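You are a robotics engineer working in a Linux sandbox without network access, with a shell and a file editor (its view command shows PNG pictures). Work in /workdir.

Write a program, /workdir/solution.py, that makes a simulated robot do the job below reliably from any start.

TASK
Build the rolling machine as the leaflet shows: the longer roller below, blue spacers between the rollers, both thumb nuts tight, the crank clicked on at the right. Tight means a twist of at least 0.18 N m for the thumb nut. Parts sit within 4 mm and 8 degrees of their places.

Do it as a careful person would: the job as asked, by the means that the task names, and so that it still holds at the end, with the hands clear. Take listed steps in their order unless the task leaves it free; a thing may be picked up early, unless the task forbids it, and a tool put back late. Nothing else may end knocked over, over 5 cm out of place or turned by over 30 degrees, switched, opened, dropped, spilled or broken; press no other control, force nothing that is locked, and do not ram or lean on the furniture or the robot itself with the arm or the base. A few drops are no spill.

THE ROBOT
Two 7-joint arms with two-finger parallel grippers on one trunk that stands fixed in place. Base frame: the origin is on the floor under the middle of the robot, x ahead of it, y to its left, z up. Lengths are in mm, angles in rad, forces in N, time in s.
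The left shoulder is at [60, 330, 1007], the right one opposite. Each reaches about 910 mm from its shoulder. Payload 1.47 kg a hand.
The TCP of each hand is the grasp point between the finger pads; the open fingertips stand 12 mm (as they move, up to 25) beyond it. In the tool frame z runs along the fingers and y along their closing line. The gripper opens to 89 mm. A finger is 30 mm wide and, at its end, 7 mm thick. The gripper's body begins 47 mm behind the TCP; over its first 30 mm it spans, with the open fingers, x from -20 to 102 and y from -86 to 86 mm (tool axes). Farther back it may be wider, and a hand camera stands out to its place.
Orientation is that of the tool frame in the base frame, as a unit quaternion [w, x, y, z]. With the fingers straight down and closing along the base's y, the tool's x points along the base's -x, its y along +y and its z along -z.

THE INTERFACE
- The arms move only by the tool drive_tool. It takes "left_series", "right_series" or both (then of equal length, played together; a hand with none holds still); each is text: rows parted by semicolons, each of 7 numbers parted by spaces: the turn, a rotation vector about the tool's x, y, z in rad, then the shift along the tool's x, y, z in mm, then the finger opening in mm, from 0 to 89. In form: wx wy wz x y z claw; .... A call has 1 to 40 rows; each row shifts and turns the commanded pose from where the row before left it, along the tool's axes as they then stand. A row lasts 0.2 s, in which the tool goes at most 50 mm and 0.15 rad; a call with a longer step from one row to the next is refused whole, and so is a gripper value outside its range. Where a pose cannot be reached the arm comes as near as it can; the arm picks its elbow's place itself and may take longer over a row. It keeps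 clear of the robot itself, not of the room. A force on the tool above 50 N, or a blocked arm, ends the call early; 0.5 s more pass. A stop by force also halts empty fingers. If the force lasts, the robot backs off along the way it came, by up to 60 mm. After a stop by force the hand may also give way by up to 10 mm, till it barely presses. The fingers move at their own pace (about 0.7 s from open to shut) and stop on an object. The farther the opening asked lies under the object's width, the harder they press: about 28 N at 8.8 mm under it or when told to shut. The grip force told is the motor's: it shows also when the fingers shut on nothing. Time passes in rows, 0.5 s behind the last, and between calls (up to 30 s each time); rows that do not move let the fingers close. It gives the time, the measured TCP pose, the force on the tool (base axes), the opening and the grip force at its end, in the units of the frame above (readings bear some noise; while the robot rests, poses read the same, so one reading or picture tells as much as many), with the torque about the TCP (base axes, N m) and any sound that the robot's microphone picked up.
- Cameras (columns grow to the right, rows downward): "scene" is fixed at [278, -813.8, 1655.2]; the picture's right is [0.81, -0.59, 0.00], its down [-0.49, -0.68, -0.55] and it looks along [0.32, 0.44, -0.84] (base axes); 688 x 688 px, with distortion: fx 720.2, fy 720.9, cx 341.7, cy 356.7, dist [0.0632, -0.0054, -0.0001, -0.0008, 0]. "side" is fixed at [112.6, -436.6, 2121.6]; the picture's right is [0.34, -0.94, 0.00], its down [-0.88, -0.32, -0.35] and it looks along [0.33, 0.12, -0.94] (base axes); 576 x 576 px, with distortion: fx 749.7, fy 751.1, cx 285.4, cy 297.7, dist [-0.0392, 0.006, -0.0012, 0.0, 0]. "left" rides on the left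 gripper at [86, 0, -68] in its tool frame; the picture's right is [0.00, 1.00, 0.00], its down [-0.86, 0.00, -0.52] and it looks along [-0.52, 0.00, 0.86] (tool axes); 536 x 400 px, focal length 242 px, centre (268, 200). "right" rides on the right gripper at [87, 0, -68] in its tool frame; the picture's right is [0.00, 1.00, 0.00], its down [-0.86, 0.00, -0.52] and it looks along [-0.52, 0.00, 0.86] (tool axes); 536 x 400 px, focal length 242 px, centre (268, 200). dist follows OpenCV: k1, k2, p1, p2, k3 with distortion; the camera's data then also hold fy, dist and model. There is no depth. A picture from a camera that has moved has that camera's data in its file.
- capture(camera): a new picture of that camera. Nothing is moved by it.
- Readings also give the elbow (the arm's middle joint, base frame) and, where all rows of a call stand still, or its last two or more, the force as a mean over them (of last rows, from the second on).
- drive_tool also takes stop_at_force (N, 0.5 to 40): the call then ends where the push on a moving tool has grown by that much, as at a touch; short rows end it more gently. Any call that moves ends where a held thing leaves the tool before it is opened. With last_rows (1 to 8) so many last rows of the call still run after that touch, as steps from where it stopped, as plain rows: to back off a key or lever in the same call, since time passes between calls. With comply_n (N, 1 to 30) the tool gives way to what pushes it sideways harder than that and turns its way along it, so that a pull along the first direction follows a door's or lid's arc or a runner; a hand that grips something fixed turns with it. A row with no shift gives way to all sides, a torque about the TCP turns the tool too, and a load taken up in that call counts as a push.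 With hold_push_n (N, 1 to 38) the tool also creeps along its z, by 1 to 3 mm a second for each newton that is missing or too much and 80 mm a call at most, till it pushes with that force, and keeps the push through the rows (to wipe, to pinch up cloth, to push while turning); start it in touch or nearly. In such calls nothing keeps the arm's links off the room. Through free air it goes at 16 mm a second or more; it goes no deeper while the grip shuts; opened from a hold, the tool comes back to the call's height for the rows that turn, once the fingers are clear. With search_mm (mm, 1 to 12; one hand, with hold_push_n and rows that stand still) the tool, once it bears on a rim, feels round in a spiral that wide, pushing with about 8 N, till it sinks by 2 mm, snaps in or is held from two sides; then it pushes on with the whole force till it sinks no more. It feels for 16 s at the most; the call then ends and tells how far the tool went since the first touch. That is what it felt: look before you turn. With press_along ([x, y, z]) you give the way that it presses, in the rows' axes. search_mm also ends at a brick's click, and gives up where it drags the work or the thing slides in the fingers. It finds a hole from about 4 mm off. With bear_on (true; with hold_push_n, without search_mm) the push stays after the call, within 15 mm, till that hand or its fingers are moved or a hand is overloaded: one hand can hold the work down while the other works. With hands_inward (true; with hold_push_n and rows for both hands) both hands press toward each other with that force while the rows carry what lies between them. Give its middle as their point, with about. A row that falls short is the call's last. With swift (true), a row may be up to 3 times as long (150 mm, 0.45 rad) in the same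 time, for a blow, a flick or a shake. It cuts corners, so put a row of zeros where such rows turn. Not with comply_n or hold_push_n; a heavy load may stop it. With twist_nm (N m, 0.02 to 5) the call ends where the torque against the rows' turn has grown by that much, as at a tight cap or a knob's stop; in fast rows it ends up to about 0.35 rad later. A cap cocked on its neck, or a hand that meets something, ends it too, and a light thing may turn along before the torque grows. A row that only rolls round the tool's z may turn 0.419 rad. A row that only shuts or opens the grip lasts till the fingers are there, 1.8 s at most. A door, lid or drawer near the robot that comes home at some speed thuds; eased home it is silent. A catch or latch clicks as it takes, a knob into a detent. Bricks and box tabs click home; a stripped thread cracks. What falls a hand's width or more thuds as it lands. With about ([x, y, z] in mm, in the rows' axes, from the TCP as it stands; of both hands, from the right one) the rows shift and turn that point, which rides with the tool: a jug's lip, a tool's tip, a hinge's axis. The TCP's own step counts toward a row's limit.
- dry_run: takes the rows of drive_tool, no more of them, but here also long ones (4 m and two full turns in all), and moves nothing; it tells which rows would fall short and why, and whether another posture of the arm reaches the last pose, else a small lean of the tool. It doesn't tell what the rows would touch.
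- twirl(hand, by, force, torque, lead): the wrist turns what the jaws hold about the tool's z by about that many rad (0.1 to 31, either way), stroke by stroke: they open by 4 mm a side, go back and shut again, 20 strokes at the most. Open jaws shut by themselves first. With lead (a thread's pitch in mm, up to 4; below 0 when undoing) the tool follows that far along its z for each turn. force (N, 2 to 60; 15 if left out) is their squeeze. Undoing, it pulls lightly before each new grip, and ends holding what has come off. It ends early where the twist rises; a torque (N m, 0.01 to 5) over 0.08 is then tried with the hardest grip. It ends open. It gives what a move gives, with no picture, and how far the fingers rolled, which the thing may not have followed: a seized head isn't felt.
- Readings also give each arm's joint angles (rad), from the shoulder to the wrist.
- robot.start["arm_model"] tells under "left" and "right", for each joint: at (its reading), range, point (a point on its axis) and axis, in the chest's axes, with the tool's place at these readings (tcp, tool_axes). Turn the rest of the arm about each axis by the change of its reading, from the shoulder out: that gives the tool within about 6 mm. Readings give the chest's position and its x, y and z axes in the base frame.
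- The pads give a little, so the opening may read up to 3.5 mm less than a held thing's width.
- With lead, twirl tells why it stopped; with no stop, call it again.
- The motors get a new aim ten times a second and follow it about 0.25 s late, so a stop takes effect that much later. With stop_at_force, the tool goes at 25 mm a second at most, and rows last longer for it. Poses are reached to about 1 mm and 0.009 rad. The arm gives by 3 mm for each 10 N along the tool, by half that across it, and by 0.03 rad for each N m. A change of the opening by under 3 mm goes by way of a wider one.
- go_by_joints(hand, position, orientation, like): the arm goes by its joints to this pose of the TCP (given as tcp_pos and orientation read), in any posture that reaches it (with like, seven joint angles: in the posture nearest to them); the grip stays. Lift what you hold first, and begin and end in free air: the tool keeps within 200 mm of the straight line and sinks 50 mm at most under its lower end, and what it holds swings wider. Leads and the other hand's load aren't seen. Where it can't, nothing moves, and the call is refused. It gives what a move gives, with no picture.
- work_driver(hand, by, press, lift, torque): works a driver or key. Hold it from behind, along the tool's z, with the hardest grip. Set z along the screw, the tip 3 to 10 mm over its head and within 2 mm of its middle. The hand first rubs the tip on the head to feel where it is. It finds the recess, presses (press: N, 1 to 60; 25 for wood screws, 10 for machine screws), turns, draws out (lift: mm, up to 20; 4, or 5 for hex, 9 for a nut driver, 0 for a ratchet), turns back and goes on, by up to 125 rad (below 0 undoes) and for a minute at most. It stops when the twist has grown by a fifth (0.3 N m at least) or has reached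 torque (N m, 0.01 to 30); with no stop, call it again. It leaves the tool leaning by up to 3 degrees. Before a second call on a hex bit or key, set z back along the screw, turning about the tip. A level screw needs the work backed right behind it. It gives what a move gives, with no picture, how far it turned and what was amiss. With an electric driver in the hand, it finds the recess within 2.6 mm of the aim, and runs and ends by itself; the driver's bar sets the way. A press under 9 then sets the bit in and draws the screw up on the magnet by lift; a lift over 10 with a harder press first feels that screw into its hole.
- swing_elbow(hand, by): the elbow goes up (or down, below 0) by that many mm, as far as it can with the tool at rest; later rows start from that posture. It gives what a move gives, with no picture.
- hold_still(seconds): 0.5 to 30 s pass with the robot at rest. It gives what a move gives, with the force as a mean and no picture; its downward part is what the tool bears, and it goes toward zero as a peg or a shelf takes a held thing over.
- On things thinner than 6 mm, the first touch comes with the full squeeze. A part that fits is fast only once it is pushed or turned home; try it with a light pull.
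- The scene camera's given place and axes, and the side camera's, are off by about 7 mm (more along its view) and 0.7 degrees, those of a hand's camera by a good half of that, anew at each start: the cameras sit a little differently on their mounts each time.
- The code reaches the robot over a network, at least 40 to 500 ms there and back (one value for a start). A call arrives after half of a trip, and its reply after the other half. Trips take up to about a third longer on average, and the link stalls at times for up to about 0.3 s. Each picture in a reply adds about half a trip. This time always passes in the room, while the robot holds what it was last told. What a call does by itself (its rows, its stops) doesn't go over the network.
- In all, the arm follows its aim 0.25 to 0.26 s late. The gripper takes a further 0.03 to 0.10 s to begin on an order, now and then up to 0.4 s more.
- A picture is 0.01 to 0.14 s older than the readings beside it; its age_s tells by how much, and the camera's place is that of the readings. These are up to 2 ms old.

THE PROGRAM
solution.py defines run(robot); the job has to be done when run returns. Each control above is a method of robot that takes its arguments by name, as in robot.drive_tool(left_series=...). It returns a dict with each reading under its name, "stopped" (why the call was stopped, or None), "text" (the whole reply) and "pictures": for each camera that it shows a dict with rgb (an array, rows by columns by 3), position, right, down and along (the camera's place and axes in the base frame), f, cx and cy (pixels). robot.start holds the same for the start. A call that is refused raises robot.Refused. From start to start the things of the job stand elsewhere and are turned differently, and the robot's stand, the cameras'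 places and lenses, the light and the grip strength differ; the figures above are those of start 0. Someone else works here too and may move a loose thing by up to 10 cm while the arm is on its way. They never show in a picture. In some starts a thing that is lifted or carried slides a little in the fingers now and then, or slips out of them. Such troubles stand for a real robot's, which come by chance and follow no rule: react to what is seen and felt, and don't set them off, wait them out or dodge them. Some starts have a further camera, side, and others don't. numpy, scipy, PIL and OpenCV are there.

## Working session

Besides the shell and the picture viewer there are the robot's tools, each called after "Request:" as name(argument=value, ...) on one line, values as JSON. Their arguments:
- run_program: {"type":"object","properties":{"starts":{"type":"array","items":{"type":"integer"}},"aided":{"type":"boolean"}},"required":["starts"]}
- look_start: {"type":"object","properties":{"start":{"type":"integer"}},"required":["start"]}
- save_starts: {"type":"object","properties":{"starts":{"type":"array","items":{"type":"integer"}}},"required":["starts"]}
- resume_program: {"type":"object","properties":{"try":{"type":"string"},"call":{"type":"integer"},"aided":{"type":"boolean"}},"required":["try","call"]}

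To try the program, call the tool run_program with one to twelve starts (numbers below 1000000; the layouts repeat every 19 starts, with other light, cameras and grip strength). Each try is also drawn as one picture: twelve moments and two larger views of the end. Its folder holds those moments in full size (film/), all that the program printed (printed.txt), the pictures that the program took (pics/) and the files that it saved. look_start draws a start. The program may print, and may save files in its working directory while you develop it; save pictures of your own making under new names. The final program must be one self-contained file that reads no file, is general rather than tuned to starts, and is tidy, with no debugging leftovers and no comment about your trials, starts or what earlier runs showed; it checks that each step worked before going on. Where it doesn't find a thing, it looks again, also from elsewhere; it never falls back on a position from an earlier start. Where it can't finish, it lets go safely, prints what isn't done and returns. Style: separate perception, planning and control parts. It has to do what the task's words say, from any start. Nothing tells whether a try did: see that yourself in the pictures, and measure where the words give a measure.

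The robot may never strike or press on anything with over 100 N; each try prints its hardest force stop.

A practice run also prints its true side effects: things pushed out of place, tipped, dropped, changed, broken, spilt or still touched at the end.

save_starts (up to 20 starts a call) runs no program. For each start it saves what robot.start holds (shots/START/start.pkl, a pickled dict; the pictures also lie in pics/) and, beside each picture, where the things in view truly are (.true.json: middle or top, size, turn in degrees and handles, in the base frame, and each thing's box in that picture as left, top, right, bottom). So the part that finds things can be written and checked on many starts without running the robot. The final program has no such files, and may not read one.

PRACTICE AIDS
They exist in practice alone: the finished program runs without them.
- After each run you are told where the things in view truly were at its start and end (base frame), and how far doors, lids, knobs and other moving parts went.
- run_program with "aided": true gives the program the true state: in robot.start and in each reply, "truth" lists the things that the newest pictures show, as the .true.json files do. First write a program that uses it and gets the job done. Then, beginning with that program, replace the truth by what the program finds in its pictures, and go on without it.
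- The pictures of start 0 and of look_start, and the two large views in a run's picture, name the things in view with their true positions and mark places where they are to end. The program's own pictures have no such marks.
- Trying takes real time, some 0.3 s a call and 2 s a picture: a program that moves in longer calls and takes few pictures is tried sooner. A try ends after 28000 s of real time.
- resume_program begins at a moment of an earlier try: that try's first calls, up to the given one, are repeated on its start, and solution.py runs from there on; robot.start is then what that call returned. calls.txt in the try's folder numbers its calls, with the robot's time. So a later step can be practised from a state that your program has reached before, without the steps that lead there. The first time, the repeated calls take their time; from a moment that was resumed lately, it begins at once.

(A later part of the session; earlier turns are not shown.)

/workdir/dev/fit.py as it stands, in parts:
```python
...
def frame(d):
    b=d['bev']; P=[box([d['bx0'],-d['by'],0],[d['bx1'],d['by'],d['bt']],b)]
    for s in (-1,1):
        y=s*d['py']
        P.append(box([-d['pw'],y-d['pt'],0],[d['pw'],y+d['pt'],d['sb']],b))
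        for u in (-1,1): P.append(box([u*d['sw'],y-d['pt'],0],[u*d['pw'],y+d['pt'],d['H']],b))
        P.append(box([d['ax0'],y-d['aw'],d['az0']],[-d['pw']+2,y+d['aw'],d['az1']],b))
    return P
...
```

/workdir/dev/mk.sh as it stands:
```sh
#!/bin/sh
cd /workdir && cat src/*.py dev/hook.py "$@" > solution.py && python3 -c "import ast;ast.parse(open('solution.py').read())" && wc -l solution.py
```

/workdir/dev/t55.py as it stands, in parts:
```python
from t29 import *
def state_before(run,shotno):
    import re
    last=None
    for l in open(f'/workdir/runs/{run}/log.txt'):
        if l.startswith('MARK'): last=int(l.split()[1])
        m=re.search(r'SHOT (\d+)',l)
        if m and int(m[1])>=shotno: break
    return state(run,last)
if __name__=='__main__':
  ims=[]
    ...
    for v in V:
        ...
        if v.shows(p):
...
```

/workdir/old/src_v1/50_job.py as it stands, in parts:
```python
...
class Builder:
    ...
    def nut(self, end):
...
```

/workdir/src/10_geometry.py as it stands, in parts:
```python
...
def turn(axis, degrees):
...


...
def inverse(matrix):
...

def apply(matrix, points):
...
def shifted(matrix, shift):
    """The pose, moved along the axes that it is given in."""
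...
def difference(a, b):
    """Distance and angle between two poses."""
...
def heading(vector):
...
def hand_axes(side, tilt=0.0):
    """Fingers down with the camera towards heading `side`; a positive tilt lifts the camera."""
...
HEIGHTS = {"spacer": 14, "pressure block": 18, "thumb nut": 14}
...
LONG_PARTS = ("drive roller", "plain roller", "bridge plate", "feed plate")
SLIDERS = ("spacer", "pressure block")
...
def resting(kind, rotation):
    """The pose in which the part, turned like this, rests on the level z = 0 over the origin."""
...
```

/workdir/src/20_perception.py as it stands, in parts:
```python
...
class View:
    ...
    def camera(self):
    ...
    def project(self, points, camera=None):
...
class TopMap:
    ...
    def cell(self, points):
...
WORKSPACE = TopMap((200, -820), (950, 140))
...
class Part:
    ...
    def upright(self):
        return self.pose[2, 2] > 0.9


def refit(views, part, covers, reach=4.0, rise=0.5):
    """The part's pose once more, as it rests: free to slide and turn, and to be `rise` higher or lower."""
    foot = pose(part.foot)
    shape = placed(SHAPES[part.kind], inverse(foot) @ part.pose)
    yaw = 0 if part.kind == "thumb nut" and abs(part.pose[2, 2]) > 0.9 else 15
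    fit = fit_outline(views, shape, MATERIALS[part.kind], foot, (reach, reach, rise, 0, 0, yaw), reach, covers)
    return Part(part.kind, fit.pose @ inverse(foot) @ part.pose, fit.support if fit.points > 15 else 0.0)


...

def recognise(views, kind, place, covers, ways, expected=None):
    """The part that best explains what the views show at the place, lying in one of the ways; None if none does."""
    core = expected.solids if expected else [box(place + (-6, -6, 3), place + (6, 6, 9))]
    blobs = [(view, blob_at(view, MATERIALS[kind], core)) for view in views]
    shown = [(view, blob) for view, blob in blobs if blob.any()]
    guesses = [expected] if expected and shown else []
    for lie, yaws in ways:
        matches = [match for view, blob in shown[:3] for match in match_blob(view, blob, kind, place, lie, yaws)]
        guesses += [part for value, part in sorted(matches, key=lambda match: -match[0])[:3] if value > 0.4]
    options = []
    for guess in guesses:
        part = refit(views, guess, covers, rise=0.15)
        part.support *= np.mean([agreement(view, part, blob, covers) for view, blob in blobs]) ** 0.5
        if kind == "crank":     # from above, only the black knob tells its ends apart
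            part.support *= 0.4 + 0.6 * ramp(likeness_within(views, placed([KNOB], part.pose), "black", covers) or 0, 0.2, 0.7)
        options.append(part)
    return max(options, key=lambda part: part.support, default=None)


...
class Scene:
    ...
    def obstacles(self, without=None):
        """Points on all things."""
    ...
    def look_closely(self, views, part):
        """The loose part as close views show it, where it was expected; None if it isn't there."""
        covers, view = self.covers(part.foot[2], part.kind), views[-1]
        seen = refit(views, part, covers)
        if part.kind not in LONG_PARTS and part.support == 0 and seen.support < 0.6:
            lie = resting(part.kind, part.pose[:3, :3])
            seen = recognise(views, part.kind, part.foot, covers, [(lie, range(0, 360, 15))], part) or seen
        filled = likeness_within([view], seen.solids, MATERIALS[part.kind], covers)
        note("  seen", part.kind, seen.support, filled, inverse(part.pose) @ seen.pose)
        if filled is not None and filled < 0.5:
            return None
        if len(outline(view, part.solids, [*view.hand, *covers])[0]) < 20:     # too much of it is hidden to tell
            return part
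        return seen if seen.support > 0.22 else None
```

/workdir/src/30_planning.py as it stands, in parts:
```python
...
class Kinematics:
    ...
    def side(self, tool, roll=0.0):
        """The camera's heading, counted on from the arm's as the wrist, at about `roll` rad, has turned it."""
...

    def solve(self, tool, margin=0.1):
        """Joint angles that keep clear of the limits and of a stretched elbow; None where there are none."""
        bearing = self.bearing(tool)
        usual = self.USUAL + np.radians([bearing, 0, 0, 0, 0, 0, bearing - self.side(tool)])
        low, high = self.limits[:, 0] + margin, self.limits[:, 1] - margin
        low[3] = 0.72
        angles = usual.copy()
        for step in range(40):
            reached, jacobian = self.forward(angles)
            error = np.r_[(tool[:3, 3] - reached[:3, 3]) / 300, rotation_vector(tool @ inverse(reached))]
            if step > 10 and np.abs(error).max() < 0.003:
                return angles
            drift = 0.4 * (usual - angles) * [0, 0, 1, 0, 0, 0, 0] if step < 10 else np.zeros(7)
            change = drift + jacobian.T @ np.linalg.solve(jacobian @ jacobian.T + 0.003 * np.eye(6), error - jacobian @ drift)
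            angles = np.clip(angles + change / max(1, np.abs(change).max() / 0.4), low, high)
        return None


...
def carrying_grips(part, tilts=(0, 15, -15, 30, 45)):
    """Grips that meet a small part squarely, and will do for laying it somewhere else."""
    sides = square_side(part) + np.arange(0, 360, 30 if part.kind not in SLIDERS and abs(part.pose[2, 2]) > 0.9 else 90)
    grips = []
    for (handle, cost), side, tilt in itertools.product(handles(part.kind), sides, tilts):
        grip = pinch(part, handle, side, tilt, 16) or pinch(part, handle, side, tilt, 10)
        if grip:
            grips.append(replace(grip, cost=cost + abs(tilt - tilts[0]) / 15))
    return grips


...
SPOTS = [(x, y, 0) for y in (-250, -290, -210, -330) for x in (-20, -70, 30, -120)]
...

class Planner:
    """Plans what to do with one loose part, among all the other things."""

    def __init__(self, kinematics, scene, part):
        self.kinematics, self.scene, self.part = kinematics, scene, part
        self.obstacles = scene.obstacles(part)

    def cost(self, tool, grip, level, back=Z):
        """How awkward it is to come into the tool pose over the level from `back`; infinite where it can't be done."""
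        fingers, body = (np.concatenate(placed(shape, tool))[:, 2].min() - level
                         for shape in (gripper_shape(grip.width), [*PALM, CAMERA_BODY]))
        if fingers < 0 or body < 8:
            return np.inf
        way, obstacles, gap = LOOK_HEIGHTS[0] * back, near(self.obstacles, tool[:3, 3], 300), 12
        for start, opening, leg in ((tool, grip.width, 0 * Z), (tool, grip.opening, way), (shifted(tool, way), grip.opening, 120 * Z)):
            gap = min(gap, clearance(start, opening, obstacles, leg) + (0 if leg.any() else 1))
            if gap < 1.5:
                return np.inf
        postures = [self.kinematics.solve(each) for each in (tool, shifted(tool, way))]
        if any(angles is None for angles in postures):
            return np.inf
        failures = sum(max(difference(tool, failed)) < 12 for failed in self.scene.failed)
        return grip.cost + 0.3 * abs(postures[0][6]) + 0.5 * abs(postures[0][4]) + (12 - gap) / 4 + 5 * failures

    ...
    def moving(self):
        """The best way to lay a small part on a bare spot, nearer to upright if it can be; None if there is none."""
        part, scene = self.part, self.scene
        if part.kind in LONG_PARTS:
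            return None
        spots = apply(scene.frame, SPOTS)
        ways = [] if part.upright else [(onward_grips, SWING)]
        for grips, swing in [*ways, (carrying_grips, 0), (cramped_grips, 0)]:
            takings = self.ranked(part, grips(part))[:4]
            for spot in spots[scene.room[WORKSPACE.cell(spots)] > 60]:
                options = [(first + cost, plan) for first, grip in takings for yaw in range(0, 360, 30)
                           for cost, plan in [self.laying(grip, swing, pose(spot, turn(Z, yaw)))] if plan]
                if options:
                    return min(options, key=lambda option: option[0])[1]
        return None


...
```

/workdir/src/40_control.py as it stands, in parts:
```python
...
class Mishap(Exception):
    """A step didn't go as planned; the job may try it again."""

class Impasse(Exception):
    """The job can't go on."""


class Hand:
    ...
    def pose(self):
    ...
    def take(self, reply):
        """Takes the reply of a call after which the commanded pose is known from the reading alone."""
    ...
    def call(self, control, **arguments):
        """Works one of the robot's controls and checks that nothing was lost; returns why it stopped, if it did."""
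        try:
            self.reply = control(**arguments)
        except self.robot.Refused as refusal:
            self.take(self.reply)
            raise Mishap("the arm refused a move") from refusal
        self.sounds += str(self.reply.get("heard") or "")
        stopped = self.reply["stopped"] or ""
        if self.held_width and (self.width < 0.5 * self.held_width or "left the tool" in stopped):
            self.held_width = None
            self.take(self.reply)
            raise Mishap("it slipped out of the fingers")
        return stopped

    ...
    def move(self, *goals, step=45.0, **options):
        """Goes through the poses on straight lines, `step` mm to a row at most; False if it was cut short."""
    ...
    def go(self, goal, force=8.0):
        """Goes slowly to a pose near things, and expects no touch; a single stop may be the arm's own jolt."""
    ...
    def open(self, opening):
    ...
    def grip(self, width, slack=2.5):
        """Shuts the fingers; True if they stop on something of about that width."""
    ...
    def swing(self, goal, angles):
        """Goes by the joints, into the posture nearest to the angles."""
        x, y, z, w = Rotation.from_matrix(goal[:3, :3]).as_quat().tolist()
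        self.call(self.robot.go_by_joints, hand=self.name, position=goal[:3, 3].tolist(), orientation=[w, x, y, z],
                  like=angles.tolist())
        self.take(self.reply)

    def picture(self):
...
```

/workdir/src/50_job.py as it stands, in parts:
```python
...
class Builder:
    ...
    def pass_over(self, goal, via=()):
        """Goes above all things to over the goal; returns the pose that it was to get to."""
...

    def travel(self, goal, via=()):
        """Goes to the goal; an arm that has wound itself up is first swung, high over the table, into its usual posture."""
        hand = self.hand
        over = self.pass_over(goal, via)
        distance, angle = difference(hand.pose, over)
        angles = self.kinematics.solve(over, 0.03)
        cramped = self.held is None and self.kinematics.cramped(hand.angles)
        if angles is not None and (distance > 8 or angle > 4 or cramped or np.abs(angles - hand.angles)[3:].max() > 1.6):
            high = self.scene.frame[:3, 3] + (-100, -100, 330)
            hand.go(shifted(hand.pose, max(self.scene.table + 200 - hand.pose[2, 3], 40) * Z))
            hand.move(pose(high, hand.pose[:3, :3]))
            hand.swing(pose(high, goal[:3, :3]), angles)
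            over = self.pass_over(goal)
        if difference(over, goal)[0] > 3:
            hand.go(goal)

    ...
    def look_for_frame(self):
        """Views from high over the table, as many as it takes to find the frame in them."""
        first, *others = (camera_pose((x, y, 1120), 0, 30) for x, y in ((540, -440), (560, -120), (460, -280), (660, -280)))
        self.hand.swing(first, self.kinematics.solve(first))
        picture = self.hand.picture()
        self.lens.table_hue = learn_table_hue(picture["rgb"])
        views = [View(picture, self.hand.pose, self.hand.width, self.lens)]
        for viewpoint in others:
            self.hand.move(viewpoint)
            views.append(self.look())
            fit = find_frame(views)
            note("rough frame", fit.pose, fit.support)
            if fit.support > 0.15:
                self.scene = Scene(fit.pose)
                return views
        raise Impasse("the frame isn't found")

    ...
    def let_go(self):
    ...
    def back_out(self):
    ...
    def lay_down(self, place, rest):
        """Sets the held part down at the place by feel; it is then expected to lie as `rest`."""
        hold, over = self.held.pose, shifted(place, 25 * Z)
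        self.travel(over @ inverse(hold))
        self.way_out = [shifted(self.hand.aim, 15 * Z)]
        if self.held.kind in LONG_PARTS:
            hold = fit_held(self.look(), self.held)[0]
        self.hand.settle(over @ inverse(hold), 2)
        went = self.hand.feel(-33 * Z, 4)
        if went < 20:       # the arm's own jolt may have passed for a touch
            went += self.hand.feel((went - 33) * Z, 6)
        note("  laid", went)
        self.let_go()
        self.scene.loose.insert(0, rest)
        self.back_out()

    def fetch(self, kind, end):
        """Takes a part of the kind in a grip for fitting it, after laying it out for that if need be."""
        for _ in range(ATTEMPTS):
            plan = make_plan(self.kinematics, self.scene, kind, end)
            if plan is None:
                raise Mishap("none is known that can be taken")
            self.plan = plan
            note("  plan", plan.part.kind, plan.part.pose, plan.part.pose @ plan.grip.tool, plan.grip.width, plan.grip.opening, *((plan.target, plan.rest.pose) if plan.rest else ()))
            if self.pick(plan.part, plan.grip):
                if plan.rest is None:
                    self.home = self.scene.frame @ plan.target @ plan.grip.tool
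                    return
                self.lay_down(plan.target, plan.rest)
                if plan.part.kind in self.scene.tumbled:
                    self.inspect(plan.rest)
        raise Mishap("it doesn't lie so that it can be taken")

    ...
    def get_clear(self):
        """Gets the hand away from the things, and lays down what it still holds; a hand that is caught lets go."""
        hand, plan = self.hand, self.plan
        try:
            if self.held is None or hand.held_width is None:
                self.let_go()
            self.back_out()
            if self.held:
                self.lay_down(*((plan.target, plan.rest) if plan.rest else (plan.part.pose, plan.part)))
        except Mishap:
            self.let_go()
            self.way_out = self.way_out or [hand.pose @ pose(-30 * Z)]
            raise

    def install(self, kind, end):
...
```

```bash
cd /workdir && python3 - <<'E'
def sub(p,*pairs):
    s=open(p).read()
    for a,b in pairs:
        assert s.count(a)==1,(p,a,s.count(a))
        s=s.replace(a,b)
    open(p,'w').write(s)
sub('src/20_perception.py',
('''def recognise(views, kind''','''def shows_collar(views, nut):
    """Whether a nut that lies flat has its collar on top; the collar's wall then shows as a dark arc."""
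    top, dips = nut.foot + HEIGHTS[nut.kind] * Z, []
    for view in views:
        rays = np.array([turn(Z, heading(view.camera[:3, 3] - top) + angle) @ X for angle in range(-30, 31, 10)])
        pixels = view.project(top + np.arange(4.5, 11.6, 0.5)[:, None, None] * rays).astype(np.float32)
        light = cv2.remap(view.image[..., 1], pixels[..., 0], pixels[..., 1], cv2.INTER_LINEAR).mean(axis=1) + 5
        dips.append(np.min(light / np.minimum(np.maximum.accumulate(light), np.maximum.accumulate(light[::-1])[::-1])))
    return np.median(dips) < 0.88


def recognise(views, kind'''),
('''        options.append(part)
    return max(options''','''        if kind == "thumb nut" and len(ways) > 1 and part.flat and shows_collar(views, part) == part.upright:
            part.support *= 0.75
        options.append(part)
    return max(options'''),
('''        return self.pose[2, 2] > 0.9
''','''        return self.pose[2, 2] > 0.9

    @property
    def flat(self):
        """Upright or upside down."""
        return abs(self.pose[2, 2]) > 0.9
'''),
('''part.kind == "thumb nut" and abs(part.pose[2, 2]) > 0.9 else 15''','''part.kind == "thumb nut" and part.flat else 15'''),
('''            return part
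        return seen if''','''            return part
        if part.kind == "thumb nut" and part.kind in self.tumbled and seen.upright and shows_collar([view], seen):
            seen.pose = pose(seen.foot) @ resting(part.kind, turn(X, 180))
        return seen if'''),
)
sub('src/30_planning.py',
('''part.kind not in SLIDERS and abs(part.pose[2, 2]) > 0.9 else 90''','''part.kind not in SLIDERS and part.flat else 90'''),
('''        return grip.cost + 0.3 * abs(postures[0][6]) + 0.5 * abs(postures[0][4]) + (12 - gap) / 4 + 5 * failures''',
'''        return grip.cost + self.kinematics.strain(postures[1]) + (12 - gap) / 4 + 5 * failures'''),
('''    def solve(self, tool, margin''','''    @staticmethod
    def strain(angles):
        """How awkward a posture is: a twisted wrist, or one so straight that it may flip over."""
        return 0.3 * abs(angles[6]) + 0.5 * abs(angles[4]) + 8 * max(0.8 - angles[5], 0)

    def solve(self, tool, margin'''),
('''class Planner:
''','''def spots_on_table(scene):
    spots = apply(scene.frame, SPOTS)
    return spots[scene.room[WORKSPACE.cell(spots)] > 60]


def barest_spot(scene):
    spots = spots_on_table(scene)
    return spots[KDTree(scene.obstacles()).query(spots)[0].argmax()]


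class Planner:
'''),
('''        part, scene = self.part, self.scene
        if part.kind in LONG_PARTS:
            return None
        spots = apply(scene.frame, SPOTS)
''','''        part = self.part
        if part.kind in LONG_PARTS:
            return None
'''),
('''            for spot in spots[scene.room[WORKSPACE.cell(spots)] > 60]:''','''            for spot in spots_on_table(self.scene):'''),
)
sub('src/40_control.py',
('''        """Goes by the joints, into the posture nearest to the angles."""
        x, y, z, w = Rotation.from_matrix(goal[:3, :3]).as_quat().tolist()
        self.call(self.robot.go_by_joints, hand=self.name, position=goal[:3, 3].tolist(), orientation=[w, x, y, z],
                  like=angles.tolist())
        self.take(self.reply)
''','''        """Goes by the joints, into the posture nearest to the angles; False if the arm finds no way there."""
        x, y, z, w = Rotation.from_matrix(goal[:3, :3]).as_quat().tolist()
        try:
            self.call(self.robot.go_by_joints, hand=self.name, position=goal[:3, 3].tolist(),
                      orientation=[w, x, y, z], like=angles.tolist())
        except Refusal:
            return False
        self.take(self.reply)
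        return True
'''),
('''raise Mishap("the arm refused a move")''','''raise Refusal("the arm refused a move")'''),
('''class Impasse(''','''class Refusal(Mishap):
    """The robot refused a call, and nothing has moved."""


class Impasse('''),
)
sub('src/50_job.py',
('''    def travel(self, goal, via=()):
        """Goes to the goal; an arm that has wound itself up is first swung, high over the table, into its usual posture."""
        hand = self.hand
        over = self.pass_over(goal, via)
        distance, angle = difference(hand.pose, over)
        angles = self.kinematics.solve(over, 0.03)
        cramped = self.held is None and self.kinematics.cramped(hand.angles)
        if angles is not None and (distance > 8 or angle > 4 or cramped or np.abs(angles - hand.angles)[3:].max() > 1.6):
            high = self.scene.frame[:3, 3] + (-100, -100, 330)
            hand.go(shifted(hand.pose, max(self.scene.table + 200 - hand.pose[2, 3], 40) * Z))
            hand.move(pose(high, hand.pose[:3, :3]))
            hand.swing(pose(high, goal[:3, :3]), angles)
            over = self.pass_over(goal)
''','''    def unwind(self, goal):
        """Swings the arm, high over the table, into its usual posture, with the hand turned as for the goal if it can be."""
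        hand, high = self.hand, self.scene.frame[:3, 3] + (-100, -100, 330)
        hand.go(shifted(hand.pose, max(self.scene.table + 200 - hand.pose[2, 3], 40) * Z))
        hand.move(pose(high, hand.pose[:3, :3]))
        for axes in (goal[:3, :3], hand_axes(self.kinematics.side(goal)), hand_axes(-90, 25), hand_axes(0)):
            angles = self.kinematics.solve(pose(high, axes), 0.03)
            if angles is not None and angles[5] > 0.3 and hand.swing(pose(high, axes), angles):
                return

    def travel(self, goal, via=(), any_posture=False):
        """Goes to the goal; an arm that falls short or has wound itself up is unwound on the way."""
        hand = self.hand
        over = self.pass_over(goal, via)
        distance, angle = difference(hand.pose, over)
        angles = self.kinematics.solve(over, 0.03)
        cramped = self.held is None and self.kinematics.cramped(hand.angles)
        wound = angles is not None and (cramped or np.abs(angles - hand.angles)[3:].max() > 1.6)
        if distance > 8 or angle > 4 or (wound and not any_posture):
            self.unwind(goal)
            over = self.pass_over(goal)
'''),
('''        self.travel(over @ inverse(hold))
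''','''        self.travel(over @ inverse(hold), any_posture=True)
'''),
('''        """Gets the hand away from the things, and lays down what it still holds; a hand that is caught lets go."""
        hand, plan = self.hand, self.plan
        try:
            if self.held is None or hand.held_width is None:
                self.let_go()
            self.back_out()
            if self.held:
                self.lay_down(*((plan.target, plan.rest) if plan.rest else (plan.part.pose, plan.part)))
        except Mishap:
            self.let_go()
            self.way_out = self.way_out or [hand.pose @ pose(-30 * Z)]
            raise
''','''        """Gets the hand away from the things, and lays down what it still holds; a hand that is caught lets go."""
        if self.held is None or self.hand.held_width is None:
            self.let_go()
        try:
            self.back_out()
        except Mishap:
            self.let_go()
            self.way_out = self.way_out or [self.hand.pose @ pose(-30 * Z)]
            raise
        if self.held:
            self.put_back()
'''),
('''    def fetch(self, kind, end):''','''    def put_back(self):
        """Lays the held part where the plan has room for it, or else on a bare spot, turned as it is held."""
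        plan, kind = self.plan, self.held.kind
        try:
            self.lay_down(*((plan.target, plan.rest) if plan.rest else (plan.part.pose, plan.part)))
        except Mishap:
            if self.held is None or self.hand.held_width is None:
                raise
            place = pose(barest_spot(self.scene)) @ resting(kind, (self.hand.pose @ self.held.pose)[:3, :3])
            self.lay_down(place, Part(kind, place))

    def fetch(self, kind, end):'''),
('''        self.hand.swing(first, self.kinematics.solve(first))
''','''        if not self.hand.swing(first, self.kinematics.solve(first)):
            self.hand.move(first)
'''),
)
E
cd dev; cat t37.py | head -30; cat t56.py; sed -i 's/^for low,r,bev,rise in .*/for low,r,bev,rise in ((4,13.7,.8,.5),):/; s/rs=\[recognise(V,.thumb nut.,place,cov,\[w\])/rs=[recognise(V,"thumb nut",place,cov,[w,w])/' t61.py;  OMP_NUM_THREADS=1 python3 t61.py
```

```text
from t29 import *
for run in sys.argv[1:]:
    st=state(run,min(int(f.split('state')[-1][:-4]) for f in glob.glob(f'/workdir/runs/{run}/state*.pkl'))); sc=scene_of(st); kin=st['kinematics']; out=[]; t0=time.time()
    for kind,end in STEPS:
        ps=sc.loose_of(kind)
        if not ps: out.append('NONE '+kind); sc.built.append(Part(kind,sc.frame@seat(kind,end))); continue
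        p=ps[0]; pl=Planner(kin,sc,p); plan=pl.fitting(end)
        if plan is None:
            mv=pl.moving()
            out.append(f'{kind[:5]}: MOVE '+('NONE' if mv is None else f'c{mv.grip.cost:.1f} w{mv.grip.width}'))
            if mv: sc.loose.remove(p); p=mv.rest; sc.loose.append(p); plan=Planner(kin,sc,p).fitting(end); out[-1]+=' ok' if plan else ' THEN NONE'
        else:
            t=sc.frame@plan.target@plan.grip.tool
            out.append(f'{kind[:2]} {(kin.side(t)):.0f}'+(f' c{plan.grip.cost:.1f}' if 'plate' in kind else ''))
        sc.loose.remove(p); sc.built.append(Part(kind,sc.frame@seat(kind,end)))
    print(run[4:],' | '.join(out),round(time.time()-t0,1),flush=True)
# all recorded surveys: place and lie
from t55 import *
import re
def surveys(run):
    shots=[];kind=None;out=[];cur=None
    for l in open(f'/workdir/runs/{run}/log.txt'):
        m=re.search(r'SHOT (\d+)',l)
        if m: shots.append(int(m[1]))
        m=re.match(r'STEP \((.*) -?\d\)',l)
        if m: kind=m[1]
        if l.startswith('survey'):
            if cur is not None and shots[-1]-cur[1][-1] in (6,7) and len(cur[1])<20 and not other: cur[1].extend(range(cur[1][-1]+1,shots[-1]+1))
            else: cur=(kind,shots[-7:]); out.append(cur)
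            other=False
        elif l.startswith(('MISHAP','  plan','STEP')): other=True
    return out
def lie_of(p):
    return ['end','side','up' if p.pose[2,2]>0 or p.kind in SLIDERS else 'down'][np.abs(p.pose[2,:3]).argmax()] if p.kind in SLIDERS or abs(p.pose[2,2])>.9 else 'side'
def true_lie(t):
    n={'gap spacer':'spacer'}.get(t['name'],t['name']); a=t['tilt']; h=t['foot_top_z'][1]-t['foot_top_z'][0]
    if a<10: return 'up'
    if a>170: return 'up' if n in SLIDERS else 'down'
    if abs(a-90)>10: return f'leaning{a}'
    return 'end' if n in SLIDERS and h>21 else 'side'
def mid(p): c=np.concatenate(p.solids); return (c.min(0)+c.max(0))/2
def judge(sc,T,kind):
    out=[];used=[]
    for t in T:
        n={'gap spacer':'spacer'}.get(t['name'],t['name'])
        if n!=kind or any(p.kind==n and np.linalg.norm(mid(p)-t['centre'])<12 for p in sc.built): continue
        m=[p for p in sc.loose if p.kind==n and np.linalg.norm(mid(p)-t['centre'])<12]; used+=m
        loc=apply(inverse(sc.frame),t['centre']).round().astype(int).tolist()
        out.append((f'{m[0].support:.2f} d{np.linalg.norm(mid(m[0])-t["centre"]):.0f} {lie_of(m[0])}'+('' if lie_of(m[0])==true_lie(t) else f' WRONG({true_lie(t)}) {loc}')) if m else f'MISSED {loc} {true_lie(t)}')
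    f=[(apply(inverse(sc.frame),p.foot).round().tolist(),round(float(p.support),2)) for p in sc.loose if p.kind==kind and p not in used]
    return ' ; '.join(out)+(f' FALSE {f}' if f else '')
if __name__=='__main__':
  for run in sys.argv[1:]:
    seen_crank=[]
    for kind,ns in surveys(run):
        if kind in LONG_PARTS or (kind=="crank" and len(seen_crank)>0): continue
        seen_crank+=[1]*(kind=="crank")
        st=state_before(run,ns[0]); sc=scene_of(st); sc.tumbled.add(kind); V=[shot(run,n,st['lens']) for n in ns[:13]]
        if not sc.leaflet: continue
        T=tall(V); t0=time.time()
        for k in (7,13):
            sc.update(V[:k],{a for a,_ in STEPS[len(sc.built):]},kind); r=judge(sc,T,kind)
            if 'MISSED' not in r or len(V)<13: break
        print(f'{run}:{ns[0]} n{k} {kind[:5]} {r} ({time.time()-t0:.0f}s)',flush=True)
4 13.7 0.8 0.5
    0 0.52(-0.1)/0.32(0.1) 0.54(-0.1)/0.26(0.1) 0.51(-0.1)/0.26(0.1) 0.48(-0.0)/0.20(0.1) 0.49(-0.0)/0.22(0.1)
    90 0.76 0.76 0.71
    180 0.43(-0.1)/0.85(-0.0) 0.36(-0.1)/0.73(-0.0) 0.54(-0.1)/0.89(0.0) 0.29(-0.2)/0.65(0.1) 0.39(-0.2)/0.85(0.0) 0.39(-0.1)/0.59(0.1)
```

```bash
cd /workdir && python3 - <<'E'
p='src/50_job.py'; s=open(p).read()
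a='''        wound = angles is not None and (cramped or np.abs(angles - hand.angles)[3:].max() > 1.6)
        if distance > 8 or angle > 4 or (wound and not any_posture):
            self.unwind(goal)
            over = self.pass_over(goal)
'''
b='''        if angles is not None:
            wound = cramped or np.abs(angles - hand.angles)[3:].max() > 1.6
            if distance > 8 or angle > 4 or (wound and not any_posture):
                self.unwind(goal)
                over = self.pass_over(goal)
'''
assert a in s; open(p,'w').write(s.replace(a,b))
E
cd dev; export OMP_NUM_THREADS=1; (timeout 560 python3 t56.py 016_start5 016_start9 017_start1 017_start12 > /tmp/t56a.txt 2>&1 &) ; timeout 500 python3 t37.py 014_start16 014_start17 014_start19 014_start20 014_start21 014_start22 014_start23 014_start24 015_start25 015_start27 015_start28 015_start30 015_start31 015_start32 015_start33 015_start34 017_start18 016_start5 017_start1; timeout 300 python3 t56.py 017_start4 017_start18 015_start31 015_start33; cat /tmp/t56a.txt
```

```text
start16 dr -90 | sp 0 | sp 0 | pl 90 | pr 0 | pr 0 | br 90 c0.0 | th 30 | th 0 | fe 0 c0.0 | crank: MOVE c1.0 w21.999999999999886 ok 10.3
start17 dr -90 | sp -0 | sp -0 | pl 90 | pr -0 | pr -0 | br 90 c0.0 | th -0 | th -0 | fe -0 c0.0 | crank: MOVE c0.0 w22.000000000000114 ok 7.1
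start19 dr -90 | sp 0 | sp 0 | pl 90 | pr 0 | pr 0 | br 90 c0.0 | th 0 | th 0 | fe 0 c0.0 | crank: MOVE c1.0 w21.999999999999886 ok 11.1
start20 dr -90 | sp 0 | sp 0 | pl 90 | pr 0 | pr 0 | br 90 c0.0 | th 0 | th 0 | fe 0 c0.0 | crank: MOVE c0.0 w21.999999999999996 ok 8.3
start21 dr -90 | sp 0 | space: MOVE c0.0 w23.800000000000068 ok | pl 90 | pr 0 | pr 0 | br 90 c0.0 | th 30 | th 0 | fe 0 c0.0 | crank: MOVE c1.5 w17.59999999999991 ok 12.3
start22 dr -90 | sp -0 | sp -0 | pl 90 | pr -0 | pr -0 | br 90 c0.0 | th -0 | th -0 | fe -0 c0.0 | crank: MOVE c0.0 w22.000000000000114 ok 7.0
start23 dr -90 | sp -0 | sp -0 | pl 90 | pr -0 | pr -0 | br 90 c1.0 | th -0 | th -0 | fe -0 c1.0 | crank: MOVE c1.0 w22.0 ok 10.2
start24 dr 90 | sp 0 | sp 0 | pl 90 | pr 0 | pr 0 | br 90 c0.0 | th 0 | th 0 | fe 0 c0.0 | cr -90 3.1
start25 dr -90 | sp -0 | sp -0 | pl 90 | pr -0 | press: MOVE c0.0 w23.80000000000001 ok | br 90 c0.0 | th 30 | th -0 | fe -0 c0.0 | cr -90 9.5
start27 dr -90 | sp 0 | sp 0 | pl 90 | pr 0 | pr 0 | br 90 c0.0 | th 30 | th 0 | fe 0 c0.0 | cr -90 2.2
start28 dr -90 | sp -0 | sp -0 | pl 90 | pr -0 | pr -0 | br 90 c0.0 | th 30 | th -0 | fe -0 c0.0 | crank: MOVE c0.0 w22.000000000000114 ok 7.8
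start30 dr -90 | sp -0 | sp -0 | pl 90 | pr -0 | pr -0 | br 90 c0.0 | th -0 | th -0 | fe -0 c0.0 | crank: MOVE c0.0 w22.000000000000057 ok 8.0
start31 NONE drive roller | sp -0 | sp -0 | pl 90 | pr -0 | pr -0 | br 90 c0.0 | th -0 | th -0 | fe -0 c0.0 | crank: MOVE c0.0 w22.0 ok 7.0
start32 dr -90 | sp -0 | sp -0 | pl 90 | pr -0 | pr -0 | br 90 c0.0 | th 30 | th -0 | fe -0 c0.0 | crank: MOVE c0.0 w22.0 ok 5.8
start33 dr -90 | sp 0 | sp 0 | pl 90 | press: MOVE c0.0 w23.800000000000068 ok | press: MOVE c2.0 w23.80000000000001 ok | br 90 c0.0 | th 0 | th 0 | fe 0 c0.0 | crank: MOVE c0.0 w21.999999999999886 ok 13.7
start34 dr -90 | sp -0 | sp -0 | pl 90 | pr -0 | pr -0 | br 90 c0.0 | th 30 | th -0 | fe -0 c0.0 | crank: MOVE c0.0 w21.999999999999773 ok 8.4
start18 dr -90 | sp -0 | sp -0 | pl 90 | pr -0 | pr -0 | br 90 c0.0 | th 30 | th -0 | fe -0 c0.0 | crank: MOVE c0.0 w22.0 ok 8.1
start5 dr -90 | sp 0 | sp 0 | pl 90 | pr 0 | pr 0 | br 90 c0.0 | th 0 | th 0 | fe 0 c0.0 | cr -90 3.9
start1 dr -90 | sp 0 | sp 0 | pl 90 | pr 0 | pr 0 | br 90 c0.0 | th 0 | th 0 | fe 0 c0.0 | crank: MOVE c0.0 w21.999999999999908 ok 9.0
017_start4:39 n7 press 0.69 d1 up ; 0.84 d1 side (40s)
017_start4:48 n7 press 0.64 d2 up ; 0.78 d1 side (36s)
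017_start4:61 n13 press MISSED [-627, -88, -733] side (50s)
017_start4:85 n13 thumb 0.61 d1 up ; MISSED [-495, 254, -680] side (77s)
017_start4:114 n13 thumb MISSED [-495, 254, -680] side (59s)
016_start5:39 n7 press 0.69 d2 up ; 0.55 d1 up (55s)
016_start5:54 n7 press 0.55 d1 up (41s)
016_start5:70 n7 press 0.65 d2 end (59s)
016_start5:91 n7 thumb 0.73 d2 down ; 0.73 d1 up (48s)
016_start5:115 n7 thumb 0.72 d2 down (37s)
016_start5:142 n7 crank 0.62 d2 side (105s)
016_start9:39 n7 press 0.70 d1 side ; 0.80 d0 side (79s)
```

```bash
cd /workdir && pkill -f t56.py; cat /tmp/t56a.txt | tail -n +8; sh dev/mk.sh && grep -c _scatter solution.py; for r in runs/015*; do echo $r $(tail -1 $r/printed.txt | cut -c1-150); done
```

```text
016_start9:67 n7 thumb 0.74 d1 up (43s)
1901 solution.py
0
runs/015_start25 The machine is built.
runs/015_start27 The machine is built.
runs/015_start28 Not done: right pressure block, bridge plate, left thumb nut, right thumb nut, feed plate, crank.
runs/015_start30 Not done: right pressure block, bridge plate, left thumb nut, right thumb nut, feed plate, crank.
runs/015_start31 The machine is built.
runs/015_start32 Not done: crank.
runs/015_start33 Not done: crank.
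runs/015_start34 The machine is built.
```

Request:
run_program(starts=[25,28,31,33,34,35,36,37], aided=true)

```text
start 25: the program ran to its end; ended at 837 s after 337 calls; force stops 0; side effects: none; picture: runs/018_start25/film.png
truly, at the start (base frame, mm): drive roller middle [444.0, -39.0, 762.0], turned -174.0 degrees; plain roller middle [512.0, -22.0, 762.0], turned -174.0 degrees; bridge plate middle [591.0, -14.0, 764.0], turned -84.0 degrees; feed plate middle [685.0, -4.0, 768.0], turned -84.0 degrees; gap spacer middle [352.0, -393.0, 747.0], turned -92.0 degrees; pressure block middle [430.0, -242.0, 749.0], turned -75.0 degrees; gap spacer middle [443.0, -498.0, 747.0], turned -91.0 degrees; pressure block middle [359.0, -300.0, 749.0], turned 159.0 degrees; crank middle [620.0, -522.0, 761.0], turned -119.0 degrees; thumb nut middle [422.0, -426.0, 747.0], turned -118.0 degrees; thumb nut middle [497.0, -521.0, 747.0], turned -120.0 degrees
truly, at the end (base frame, mm): drive roller middle [560.0, -258.0, 810.0], turned 180.0 degrees; plain roller middle [560.0, -249.0, 840.0], turned 0.0 degrees; bridge plate middle [560.0, -250.0, 871.0], turned -90.0 degrees; feed plate middle [507.0, -250.0, 826.0], turned -90.0 degrees; gap spacer middle [560.0, -333.0, 825.0], turned -90.0 degrees; pressure block middle [560.0, -333.0, 857.0], turned 90.0 degrees; gap spacer middle [560.0, -167.0, 825.0], turned -90.0 degrees; pressure block middle [560.0, -167.0, 857.0], turned 90.0 degrees; crank middle [559.0, -367.0, 789.0], turned 180.0 degrees; thumb nut middle [579.0, -167.0, 882.0], turned -118.0 degrees; thumb nut middle [541.0, -333.0, 882.0], turned -119.0 degrees; roof spot middle [360.0, 325.0, 746.0], turned -90.0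 degrees; roof spot middle [360.0, 265.0, 746.0], turned -90.0 degrees; roof spot middle [420.0, 325.0, 746.0], turned -90.0 degrees; roof spot middle [420.0, 265.0, 746.0], turned -90.0 degrees; roof spot middle [360.0, 205.0, 746.0], turned -90.0 degrees
The machine is built.

start 28: the program ran to its end; ended at 1080 s after 439 calls; force stops 0; side effects: none; picture: runs/018_start28/film.png
truly, at the start (base frame, mm): drive roller middle [390.0, 3.0, 762.0], turned -175.0 degrees; plain roller middle [459.0, 18.0, 762.0], turned -175.0 degrees; bridge plate middle [538.0, 25.0, 764.0], turned -85.0 degrees; feed plate middle [633.0, 33.0, 768.0], turned -85.0 degrees; gap spacer middle [342.0, -376.0, 747.0], turned -87.0 degrees; pressure block middle [404.0, -379.0, 749.0], turned 173.0 degrees; gap spacer middle [393.0, -421.0, 747.0], turned -76.0 degrees; pressure block middle [404.0, -154.0, 749.0], turned -112.0 degrees; crank middle [561.0, -448.0, 761.0], turned -112.0 degrees; thumb nut middle [421.0, -472.0, 747.0], turned -78.0 degrees; thumb nut middle [456.0, -568.0, 747.0], turned -3.0 degrees; parts rack middle [521.0, 23.0, 750.0], turned -85.0 degrees; chimney middle [505.0, 198.0, 771.0], turned -90.0 degrees; roof spot middle [420.0, 205.0, 746.0], turned -90.0 degrees; roof spot middle [360.0, 205.0, 746.0], turned -90.0 degrees; window panel middle [515.0, 229.0, 767.0], turned -90.0 degrees
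truly, at the end (base frame, mm): drive roller middle [560.0, -261.0, 810.0], turned -180.0 degrees; plain roller middle [560.0, -251.0, 840.0], turned 0.0 degrees; bridge plate middle [559.0, -251.0, 871.0], turned -90.0 degrees; feed plate middle [502.0, -249.0, 833.0], turned -94.0 degrees; gap spacer middle [560.0, -167.0, 825.0], turned -90.0 degrees; pressure block middle [560.0, -167.0, 856.0], turned -90.0 degrees; gap spacer middle [560.0, -333.0, 825.0], turned -90.0 degrees; pressure block middle [560.0, -333.0, 856.0], turned 90.0 degrees; crank middle [561.0, -369.0, 789.0], turned 1.0 degrees; thumb nut middle [579.0, -167.0, 882.0], turned -44.0 degrees; thumb nut middle [541.0, -333.0, 882.0], turned 6.0 degrees; roof spot middle [360.0, 325.0, 746.0], turned -90.0 degrees; roof spot middle [360.0, 265.0, 746.0], turned -90.0 degrees; roof spot middle [420.0, 325.0, 746.0], turned -90.0 degrees; roof spot middle [420.0, 265.0, 746.0], turned -90.0 degrees; roof spot middle [360.0, 205.0, 746.0], turned -90.0 degrees
The right pressure block: none is known that can be taken.
The feed plate: it slipped out of the fingers.
The crank: it slipped out of the fingers.
The machine is built.

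start 31: the program ran to its end; ended at 877 s after 357 calls; force stops 0; side effects: none; picture: runs/018_start31/film.png
truly, at the start (base frame, mm): drive roller middle [460.0, -108.0, 762.0], turned 180.0 degrees; plain roller middle [531.0, -99.0, 762.0], turned 180.0 degrees; bridge plate middle [610.0, -100.0, 764.0], turned -90.0 degrees; feed plate middle [705.0, -100.0, 768.0], turned -90.0 degrees; gap spacer middle [408.0, -463.0, 747.0], turned -95.0 degrees; pressure block middle [390.0, -319.0, 749.0], turned -146.0 degrees; gap spacer middle [429.0, -510.0, 747.0], turned -99.0 degrees; pressure block middle [726.0, -252.0, 749.0], turned -67.0 degrees; crank middle [688.0, -555.0, 761.0], turned -72.0 degrees; thumb nut middle [387.0, -635.0, 747.0], turned -18.0 degrees; thumb nut middle [509.0, -632.0, 747.0], turned -98.0 degrees; chimney middle [505.0, 148.0, 771.0], turned -90.0 degrees; parts rack middle [592.0, -99.0, 750.0], turned -90.0 degrees; roof spot middle [360.0, 155.0, 746.0], turned -90.0 degrees; roof spot middle [420.0, 155.0, 746.0], turned -90.0 degrees; window panel middle [515.0, 179.0, 767.0], turned -90.0 degrees
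truly, at the end (base frame, mm): drive roller middle [560.0, -308.0, 810.0], turned 180.0 degrees; plain roller middle [559.0, -300.0, 840.0], turned 0.0 degrees; bridge plate middle [560.0, -300.0, 871.0], turned -90.0 degrees; feed plate middle [506.0, -300.0, 826.0], turned -90.0 degrees; gap spacer middle [560.0, -383.0, 825.0], turned -90.0 degrees; pressure block middle [560.0, -383.0, 856.0], turned -90.0 degrees; gap spacer middle [560.0, -217.0, 825.0], turned -90.0 degrees; pressure block middle [560.0, -217.0, 856.0], turned 90.0 degrees; crank middle [559.0, -417.0, 789.0], turned 2.0 degrees; thumb nut middle [579.0, -217.0, 882.0], turned -33.0 degrees; thumb nut middle [541.0, -383.0, 882.0], turned -99.0 degrees; roof spot middle [360.0, 275.0, 746.0], turned -90.0 degrees; roof spot middle [360.0, 215.0, 746.0], turned -90.0 degrees; roof spot middle [420.0, 275.0, 746.0], turned -90.0 degrees; door panel middle [515.0, 279.0, 776.0], turned -90.0 degrees; roof spot middle [420.0, 215.0, 746.0], turned -90.0 degrees
The machine is built.

start 33: the program ran to its end; ended at 969 s after 392 calls; force stops 0; side effects: none; picture: runs/018_start33/film.png
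truly, at the start (base frame, mm): drive roller middle [486.0, -83.0, 762.0], turned 172.0 degrees; plain roller middle [556.0, -83.0, 762.0], turned 172.0 degrees; bridge plate middle [635.0, -93.0, 764.0], turned -97.0 degrees; feed plate middle [729.0, -105.0, 768.0], turned -97.0 degrees; gap spacer middle [520.0, -440.0, 747.0], turned -9.0 degrees; pressure block middle [699.0, -354.0, 749.0], turned -162.0 degrees; gap spacer middle [459.0, -574.0, 747.0], turned -126.0 degrees; pressure block middle [516.0, -370.0, 749.0], turned 178.0 degrees; crank middle [690.0, -454.0, 761.0], turned -83.0 degrees; thumb nut middle [474.0, -497.0, 747.0], turned -111.0 degrees; thumb nut middle [552.0, -533.0, 747.0], turned 30.0 degrees; roof spot middle [410.0, 155.0, 746.0], turned -90.0 degrees; chimney middle [555.0, 148.0, 771.0], turned -90.0 degrees; roof spot middle [470.0, 155.0, 746.0], turned -90.0 degrees; parts rack middle [617.0, -91.0, 750.0], turned -97.0 degrees
truly, at the end (base frame, mm): drive roller middle [610.0, -308.0, 810.0], turned 180.0 degrees; plain roller middle [610.0, -300.0, 840.0], turned 0.0 degrees; bridge plate middle [609.0, -299.0, 871.0], turned -90.0 degrees; feed plate middle [557.0, -301.0, 826.0], turned -90.0 degrees; gap spacer middle [610.0, -383.0, 825.0], turned 90.0 degrees; pressure block middle [610.0, -217.0, 856.0], turned -90.0 degrees; gap spacer middle [610.0, -217.0, 825.0], turned -90.0 degrees; pressure block middle [610.0, -383.0, 857.0], turned -90.0 degrees; crank middle [609.0, -417.0, 789.0], turned 180.0 degrees; thumb nut middle [629.0, -217.0, 882.0], turned -104.0 degrees; thumb nut middle [591.0, -383.0, 882.0], turned 33.0 degrees; roof spot middle [410.0, 275.0, 746.0], turned -90.0 degrees; roof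 spot middle [410.0, 215.0, 746.0], turned -90.0 degrees; roof spot middle [470.0, 275.0, 746.0], turned -90.0 degrees; roof spot middle [470.0, 215.0, 746.0], turned -90.0 degrees; roof spot middle [410.0, 155.0, 746.0], turned -90.0 degrees
The machine is built.

start 34: the program ran to its end; ended at 915 s after 343 calls; force stops 0; side effects: none; picture: runs/018_start34/film.png
truly, at the start (base frame, mm): drive roller middle [426.0, -85.0, 762.0], turned -161.0 degrees; plain roller middle [489.0, -54.0, 762.0], turned -161.0 degrees; bridge plate middle [564.0, -28.0, 764.0], turned -71.0 degrees; feed plate middle [654.0, 2.0, 768.0], turned -71.0 degrees; gap spacer middle [392.0, -417.0, 747.0], turned -93.0 degrees; pressure block middle [515.0, -367.0, 749.0], turned -52.0 degrees; gap spacer middle [459.0, -567.0, 747.0], turned -128.0 degrees; pressure block middle [544.0, -502.0, 749.0], turned -140.0 degrees; crank middle [619.0, -507.0, 761.0], turned -87.0 degrees; thumb nut middle [491.0, -446.0, 747.0], turned -76.0 degrees; thumb nut middle [605.0, -584.0, 747.0], turned -167.0 degrees; parts rack middle [547.0, -34.0, 750.0], turned -71.0 degrees; chimney middle [555.0, 198.0, 771.0], turned -90.0 degrees; roof spot middle [470.0, 205.0, 746.0], turned -90.0 degrees; roof spot middle [410.0, 205.0, 746.0], turned -90.0 degrees; window panel middle [565.0, 229.0, 767.0], turned -90.0 degrees
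truly, at the end (base frame, mm): drive roller middle [610.0, -258.0, 810.0], turned -180.0 degrees; plain roller middle [610.0, -249.0, 840.0], turned 0.0 degrees; bridge plate middle [611.0, -250.0, 871.0], turned -90.0 degrees; feed plate middle [557.0, -251.0, 826.0], turned -90.0 degrees; gap spacer middle [610.0, -333.0, 825.0], turned -90.0 degrees; pressure block middle [610.0, -167.0, 856.0], turned 90.0 degrees; pressure block middle [610.0, -333.0, 856.0], turned -90.0 degrees; crank middle [610.0, -367.0, 789.0], turned 180.0 degrees; thumb nut middle [591.0, -333.0, 882.0], turned -76.0 degrees; thumb nut middle [629.0, -167.0, 882.0], turned -107.0 degrees; roof spot middle [410.0, 325.0, 746.0], turned -90.0 degrees; roof spot middle [410.0, 265.0, 746.0], turned -90.0 degrees; roof spot middle [410.0, 205.0, 746.0], turned -90.0 degrees; roof spot middle [470.0, 325.0, 746.0], turned -90.0 degrees; roof spot middle [470.0, 265.0, 746.0], turned -90.0 degrees; roof spot middle [470.0, 205.0, 746.0], turned -90.0 degrees
The machine is built.

start 35: the program ran to its end; ended at 1035 s after 365 calls; force stops 0; side effects: none; picture: runs/018_start35/film.png
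truly, at the start (base frame, mm): drive roller middle [372.0, -47.0, 762.0], turned 173.0 degrees; plain roller middle [443.0, -46.0, 762.0], turned 173.0 degrees; bridge plate middle [522.0, -56.0, 764.0], turned -97.0 degrees; feed plate middle [616.0, -67.0, 768.0], turned -97.0 degrees; gap spacer middle [377.0, -381.0, 747.0], turned -26.0 degrees; pressure block middle [341.0, -321.0, 749.0], turned 171.0 degrees; gap spacer middle [449.0, -415.0, 747.0], turned -71.0 degrees; pressure block middle [425.0, -485.0, 749.0], turned -7.0 degrees; crank middle [553.0, -428.0, 761.0], turned -88.0 degrees; thumb nut middle [335.0, -557.0, 747.0], turned -86.0 degrees; thumb nut middle [382.0, -443.0, 747.0], turned -67.0 degrees; parts rack middle [504.0, -54.0, 750.0], turned -97.0 degrees; chimney middle [455.0, 198.0, 771.0], turned -90.0 degrees; roof spot middle [370.0, 205.0, 746.0], turned -90.0 degrees; window panel middle [465.0, 229.0, 767.0], turned -90.0 degrees; picket fence middle [535.0, 216.0, 772.0], turned -90.0 degrees
truly, at the end (base frame, mm): drive roller middle [510.0, -258.0, 810.0], turned -180.0 degrees; plain roller middle [510.0, -249.0, 840.0], turned 0.0 degrees; bridge plate middle [510.0, -251.0, 871.0], turned -90.0 degrees; feed plate middle [457.0, -250.0, 826.0], turned -90.0 degrees; gap spacer middle [510.0, -333.0, 825.0], turned -90.0 degrees; pressure block middle [510.0, -333.0, 856.0], turned -90.0 degrees; gap spacer middle [510.0, -167.0, 825.0], turned -90.0 degrees; pressure block middle [510.0, -167.0, 856.0], turned 90.0 degrees; crank middle [510.0, -367.0, 789.0], turned 179.0 degrees; thumb nut middle [529.0, -167.0, 882.0], turned -58.0 degrees; thumb nut middle [491.0, -333.0, 882.0], turned -103.0 degrees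; door panel middle [465.0, 329.0, 776.0], turned -90.0 degrees; roof spot middle [310.0, 325.0, 746.0], turned -90.0 degrees; roof spot middle [310.0, 265.0, 746.0], turned -90.0 degrees; roof spot middle [370.0, 325.0, 746.0], turned -90.0 degrees; roof spot middle [370.0, 265.0, 746.0], turned -90.0 degrees
The right pressure block: none is known that can be taken.
The machine is built.

start 36: the program ran to its end; ended at 903 s after 349 calls; force stops 0; side effects: none; picture: runs/018_start36/film.png
truly, at the start (base frame, mm): drive roller middle [411.0, -62.0, 762.0], turned 170.0 degrees; plain roller middle [482.0, -65.0, 762.0], turned 170.0 degrees; bridge plate middle [560.0, -78.0, 764.0], turned -100.0 degrees; feed plate middle [653.0, -94.0, 768.0], turned -100.0 degrees; gap spacer middle [476.0, -397.0, 747.0], turned -5.0 degrees; pressure block middle [407.0, -356.0, 749.0], turned -142.0 degrees; gap spacer middle [541.0, -502.0, 747.0], turned -53.0 degrees; pressure block middle [711.0, -240.0, 749.0], turned -141.0 degrees; crank middle [739.0, -508.0, 761.0], turned -90.0 degrees; thumb nut middle [538.0, -551.0, 747.0], turned -20.0 degrees; thumb nut middle [427.0, -581.0, 747.0], turned -119.0 degrees
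truly, at the end (base frame, mm): drive roller middle [610.0, -308.0, 810.0], turned 180.0 degrees; plain roller middle [609.0, -300.0, 840.0], turned 0.0 degrees; bridge plate middle [610.0, -300.0, 871.0], turned -90.0 degrees; feed plate middle [557.0, -300.0, 826.0], turned -90.0 degrees; gap spacer middle [610.0, -383.0, 825.0], turned 90.0 degrees; pressure block middle [610.0, -383.0, 856.0], turned -90.0 degrees; gap spacer middle [610.0, -217.0, 825.0], turned -90.0 degrees; pressure block middle [610.0, -217.0, 856.0], turned 90.0 degrees; crank middle [609.0, -417.0, 789.0], turned 1.0 degrees; thumb nut middle [591.0, -383.0, 882.0], turned -19.0 degrees; thumb nut middle [629.0, -217.0, 882.0], turned -121.0 degrees; roof spot middle [410.0, 275.0, 746.0], turned -90.0 degrees; roof spot middle [410.0, 215.0, 746.0], turned -90.0 degrees; roof spot middle [470.0, 275.0, 746.0], turned -90.0 degrees; roof spot middle [470.0, 215.0, 746.0], turned -90.0 degrees; roof spot middle [410.0, 155.0, 746.0], turned -90.0 degrees
The machine is built.

start 37: the program ran to its end; ended at 929 s after 339 calls; force stops 0; side effects: none; picture: runs/018_start37/film.png
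truly, at the start (base frame, mm): drive roller middle [430.0, -16.0, 762.0], turned 164.0 degrees; plain roller middle [500.0, -26.0, 762.0], turned 164.0 degrees; bridge plate middle [576.0, -47.0, 764.0], turned -106.0 degrees; feed plate middle [668.0, -72.0, 768.0], turned -106.0 degrees; gap spacer middle [358.0, -319.0, 747.0], turned -125.0 degrees; pressure block middle [699.0, -563.0, 749.0], turned -5.0 degrees; gap spacer middle [438.0, -376.0, 747.0], turned -41.0 degrees; pressure block middle [607.0, -504.0, 749.0], turned 71.0 degrees; crank middle [639.0, -432.0, 761.0], turned -162.0 degrees; thumb nut middle [410.0, -464.0, 747.0], turned -83.0 degrees; thumb nut middle [502.0, -527.0, 747.0], turned -54.0 degrees; parts rack middle [559.0, -42.0, 750.0], turned -106.0 degrees; chimney middle [505.0, 198.0, 771.0], turned -90.0 degrees; roof spot middle [420.0, 205.0, 746.0], turned -90.0 degrees; roof spot middle [360.0, 205.0, 746.0], turned -90.0 degrees; window panel middle [515.0, 229.0, 767.0], turned -90.0 degrees
truly, at the end (base frame, mm): drive roller middle [560.0, -258.0, 810.0], turned 180.0 degrees; plain roller middle [560.0, -251.0, 840.0], turned 0.0 degrees; bridge plate middle [561.0, -250.0, 871.0], turned -90.0 degrees; feed plate middle [507.0, -250.0, 826.0], turned -90.0 degrees; gap spacer middle [560.0, -333.0, 825.0], turned -90.0 degrees; pressure block middle [560.0, -167.0, 856.0], turned 90.0 degrees; gap spacer middle [560.0, -167.0, 825.0], turned 90.0 degrees; pressure block middle [560.0, -333.0, 856.0], turned 90.0 degrees; crank middle [559.0, -367.0, 789.0], turned 180.0 degrees; thumb nut middle [579.0, -167.0, 882.0], turned -52.0 degrees; thumb nut middle [541.0, -333.0, 882.0], turned -55.0 degrees;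 roof spot middle [360.0, 325.0, 746.0], turned -90.0 degrees; roof spot middle [360.0, 265.0, 746.0], turned -90.0 degrees; roof spot middle [420.0, 325.0, 746.0], turned -90.0 degrees; roof spot middle [420.0, 265.0, 746.0], turned -90.0 degrees; roof spot middle [360.0, 205.0, 746.0], turned -90.0 degrees
The machine is built.
```

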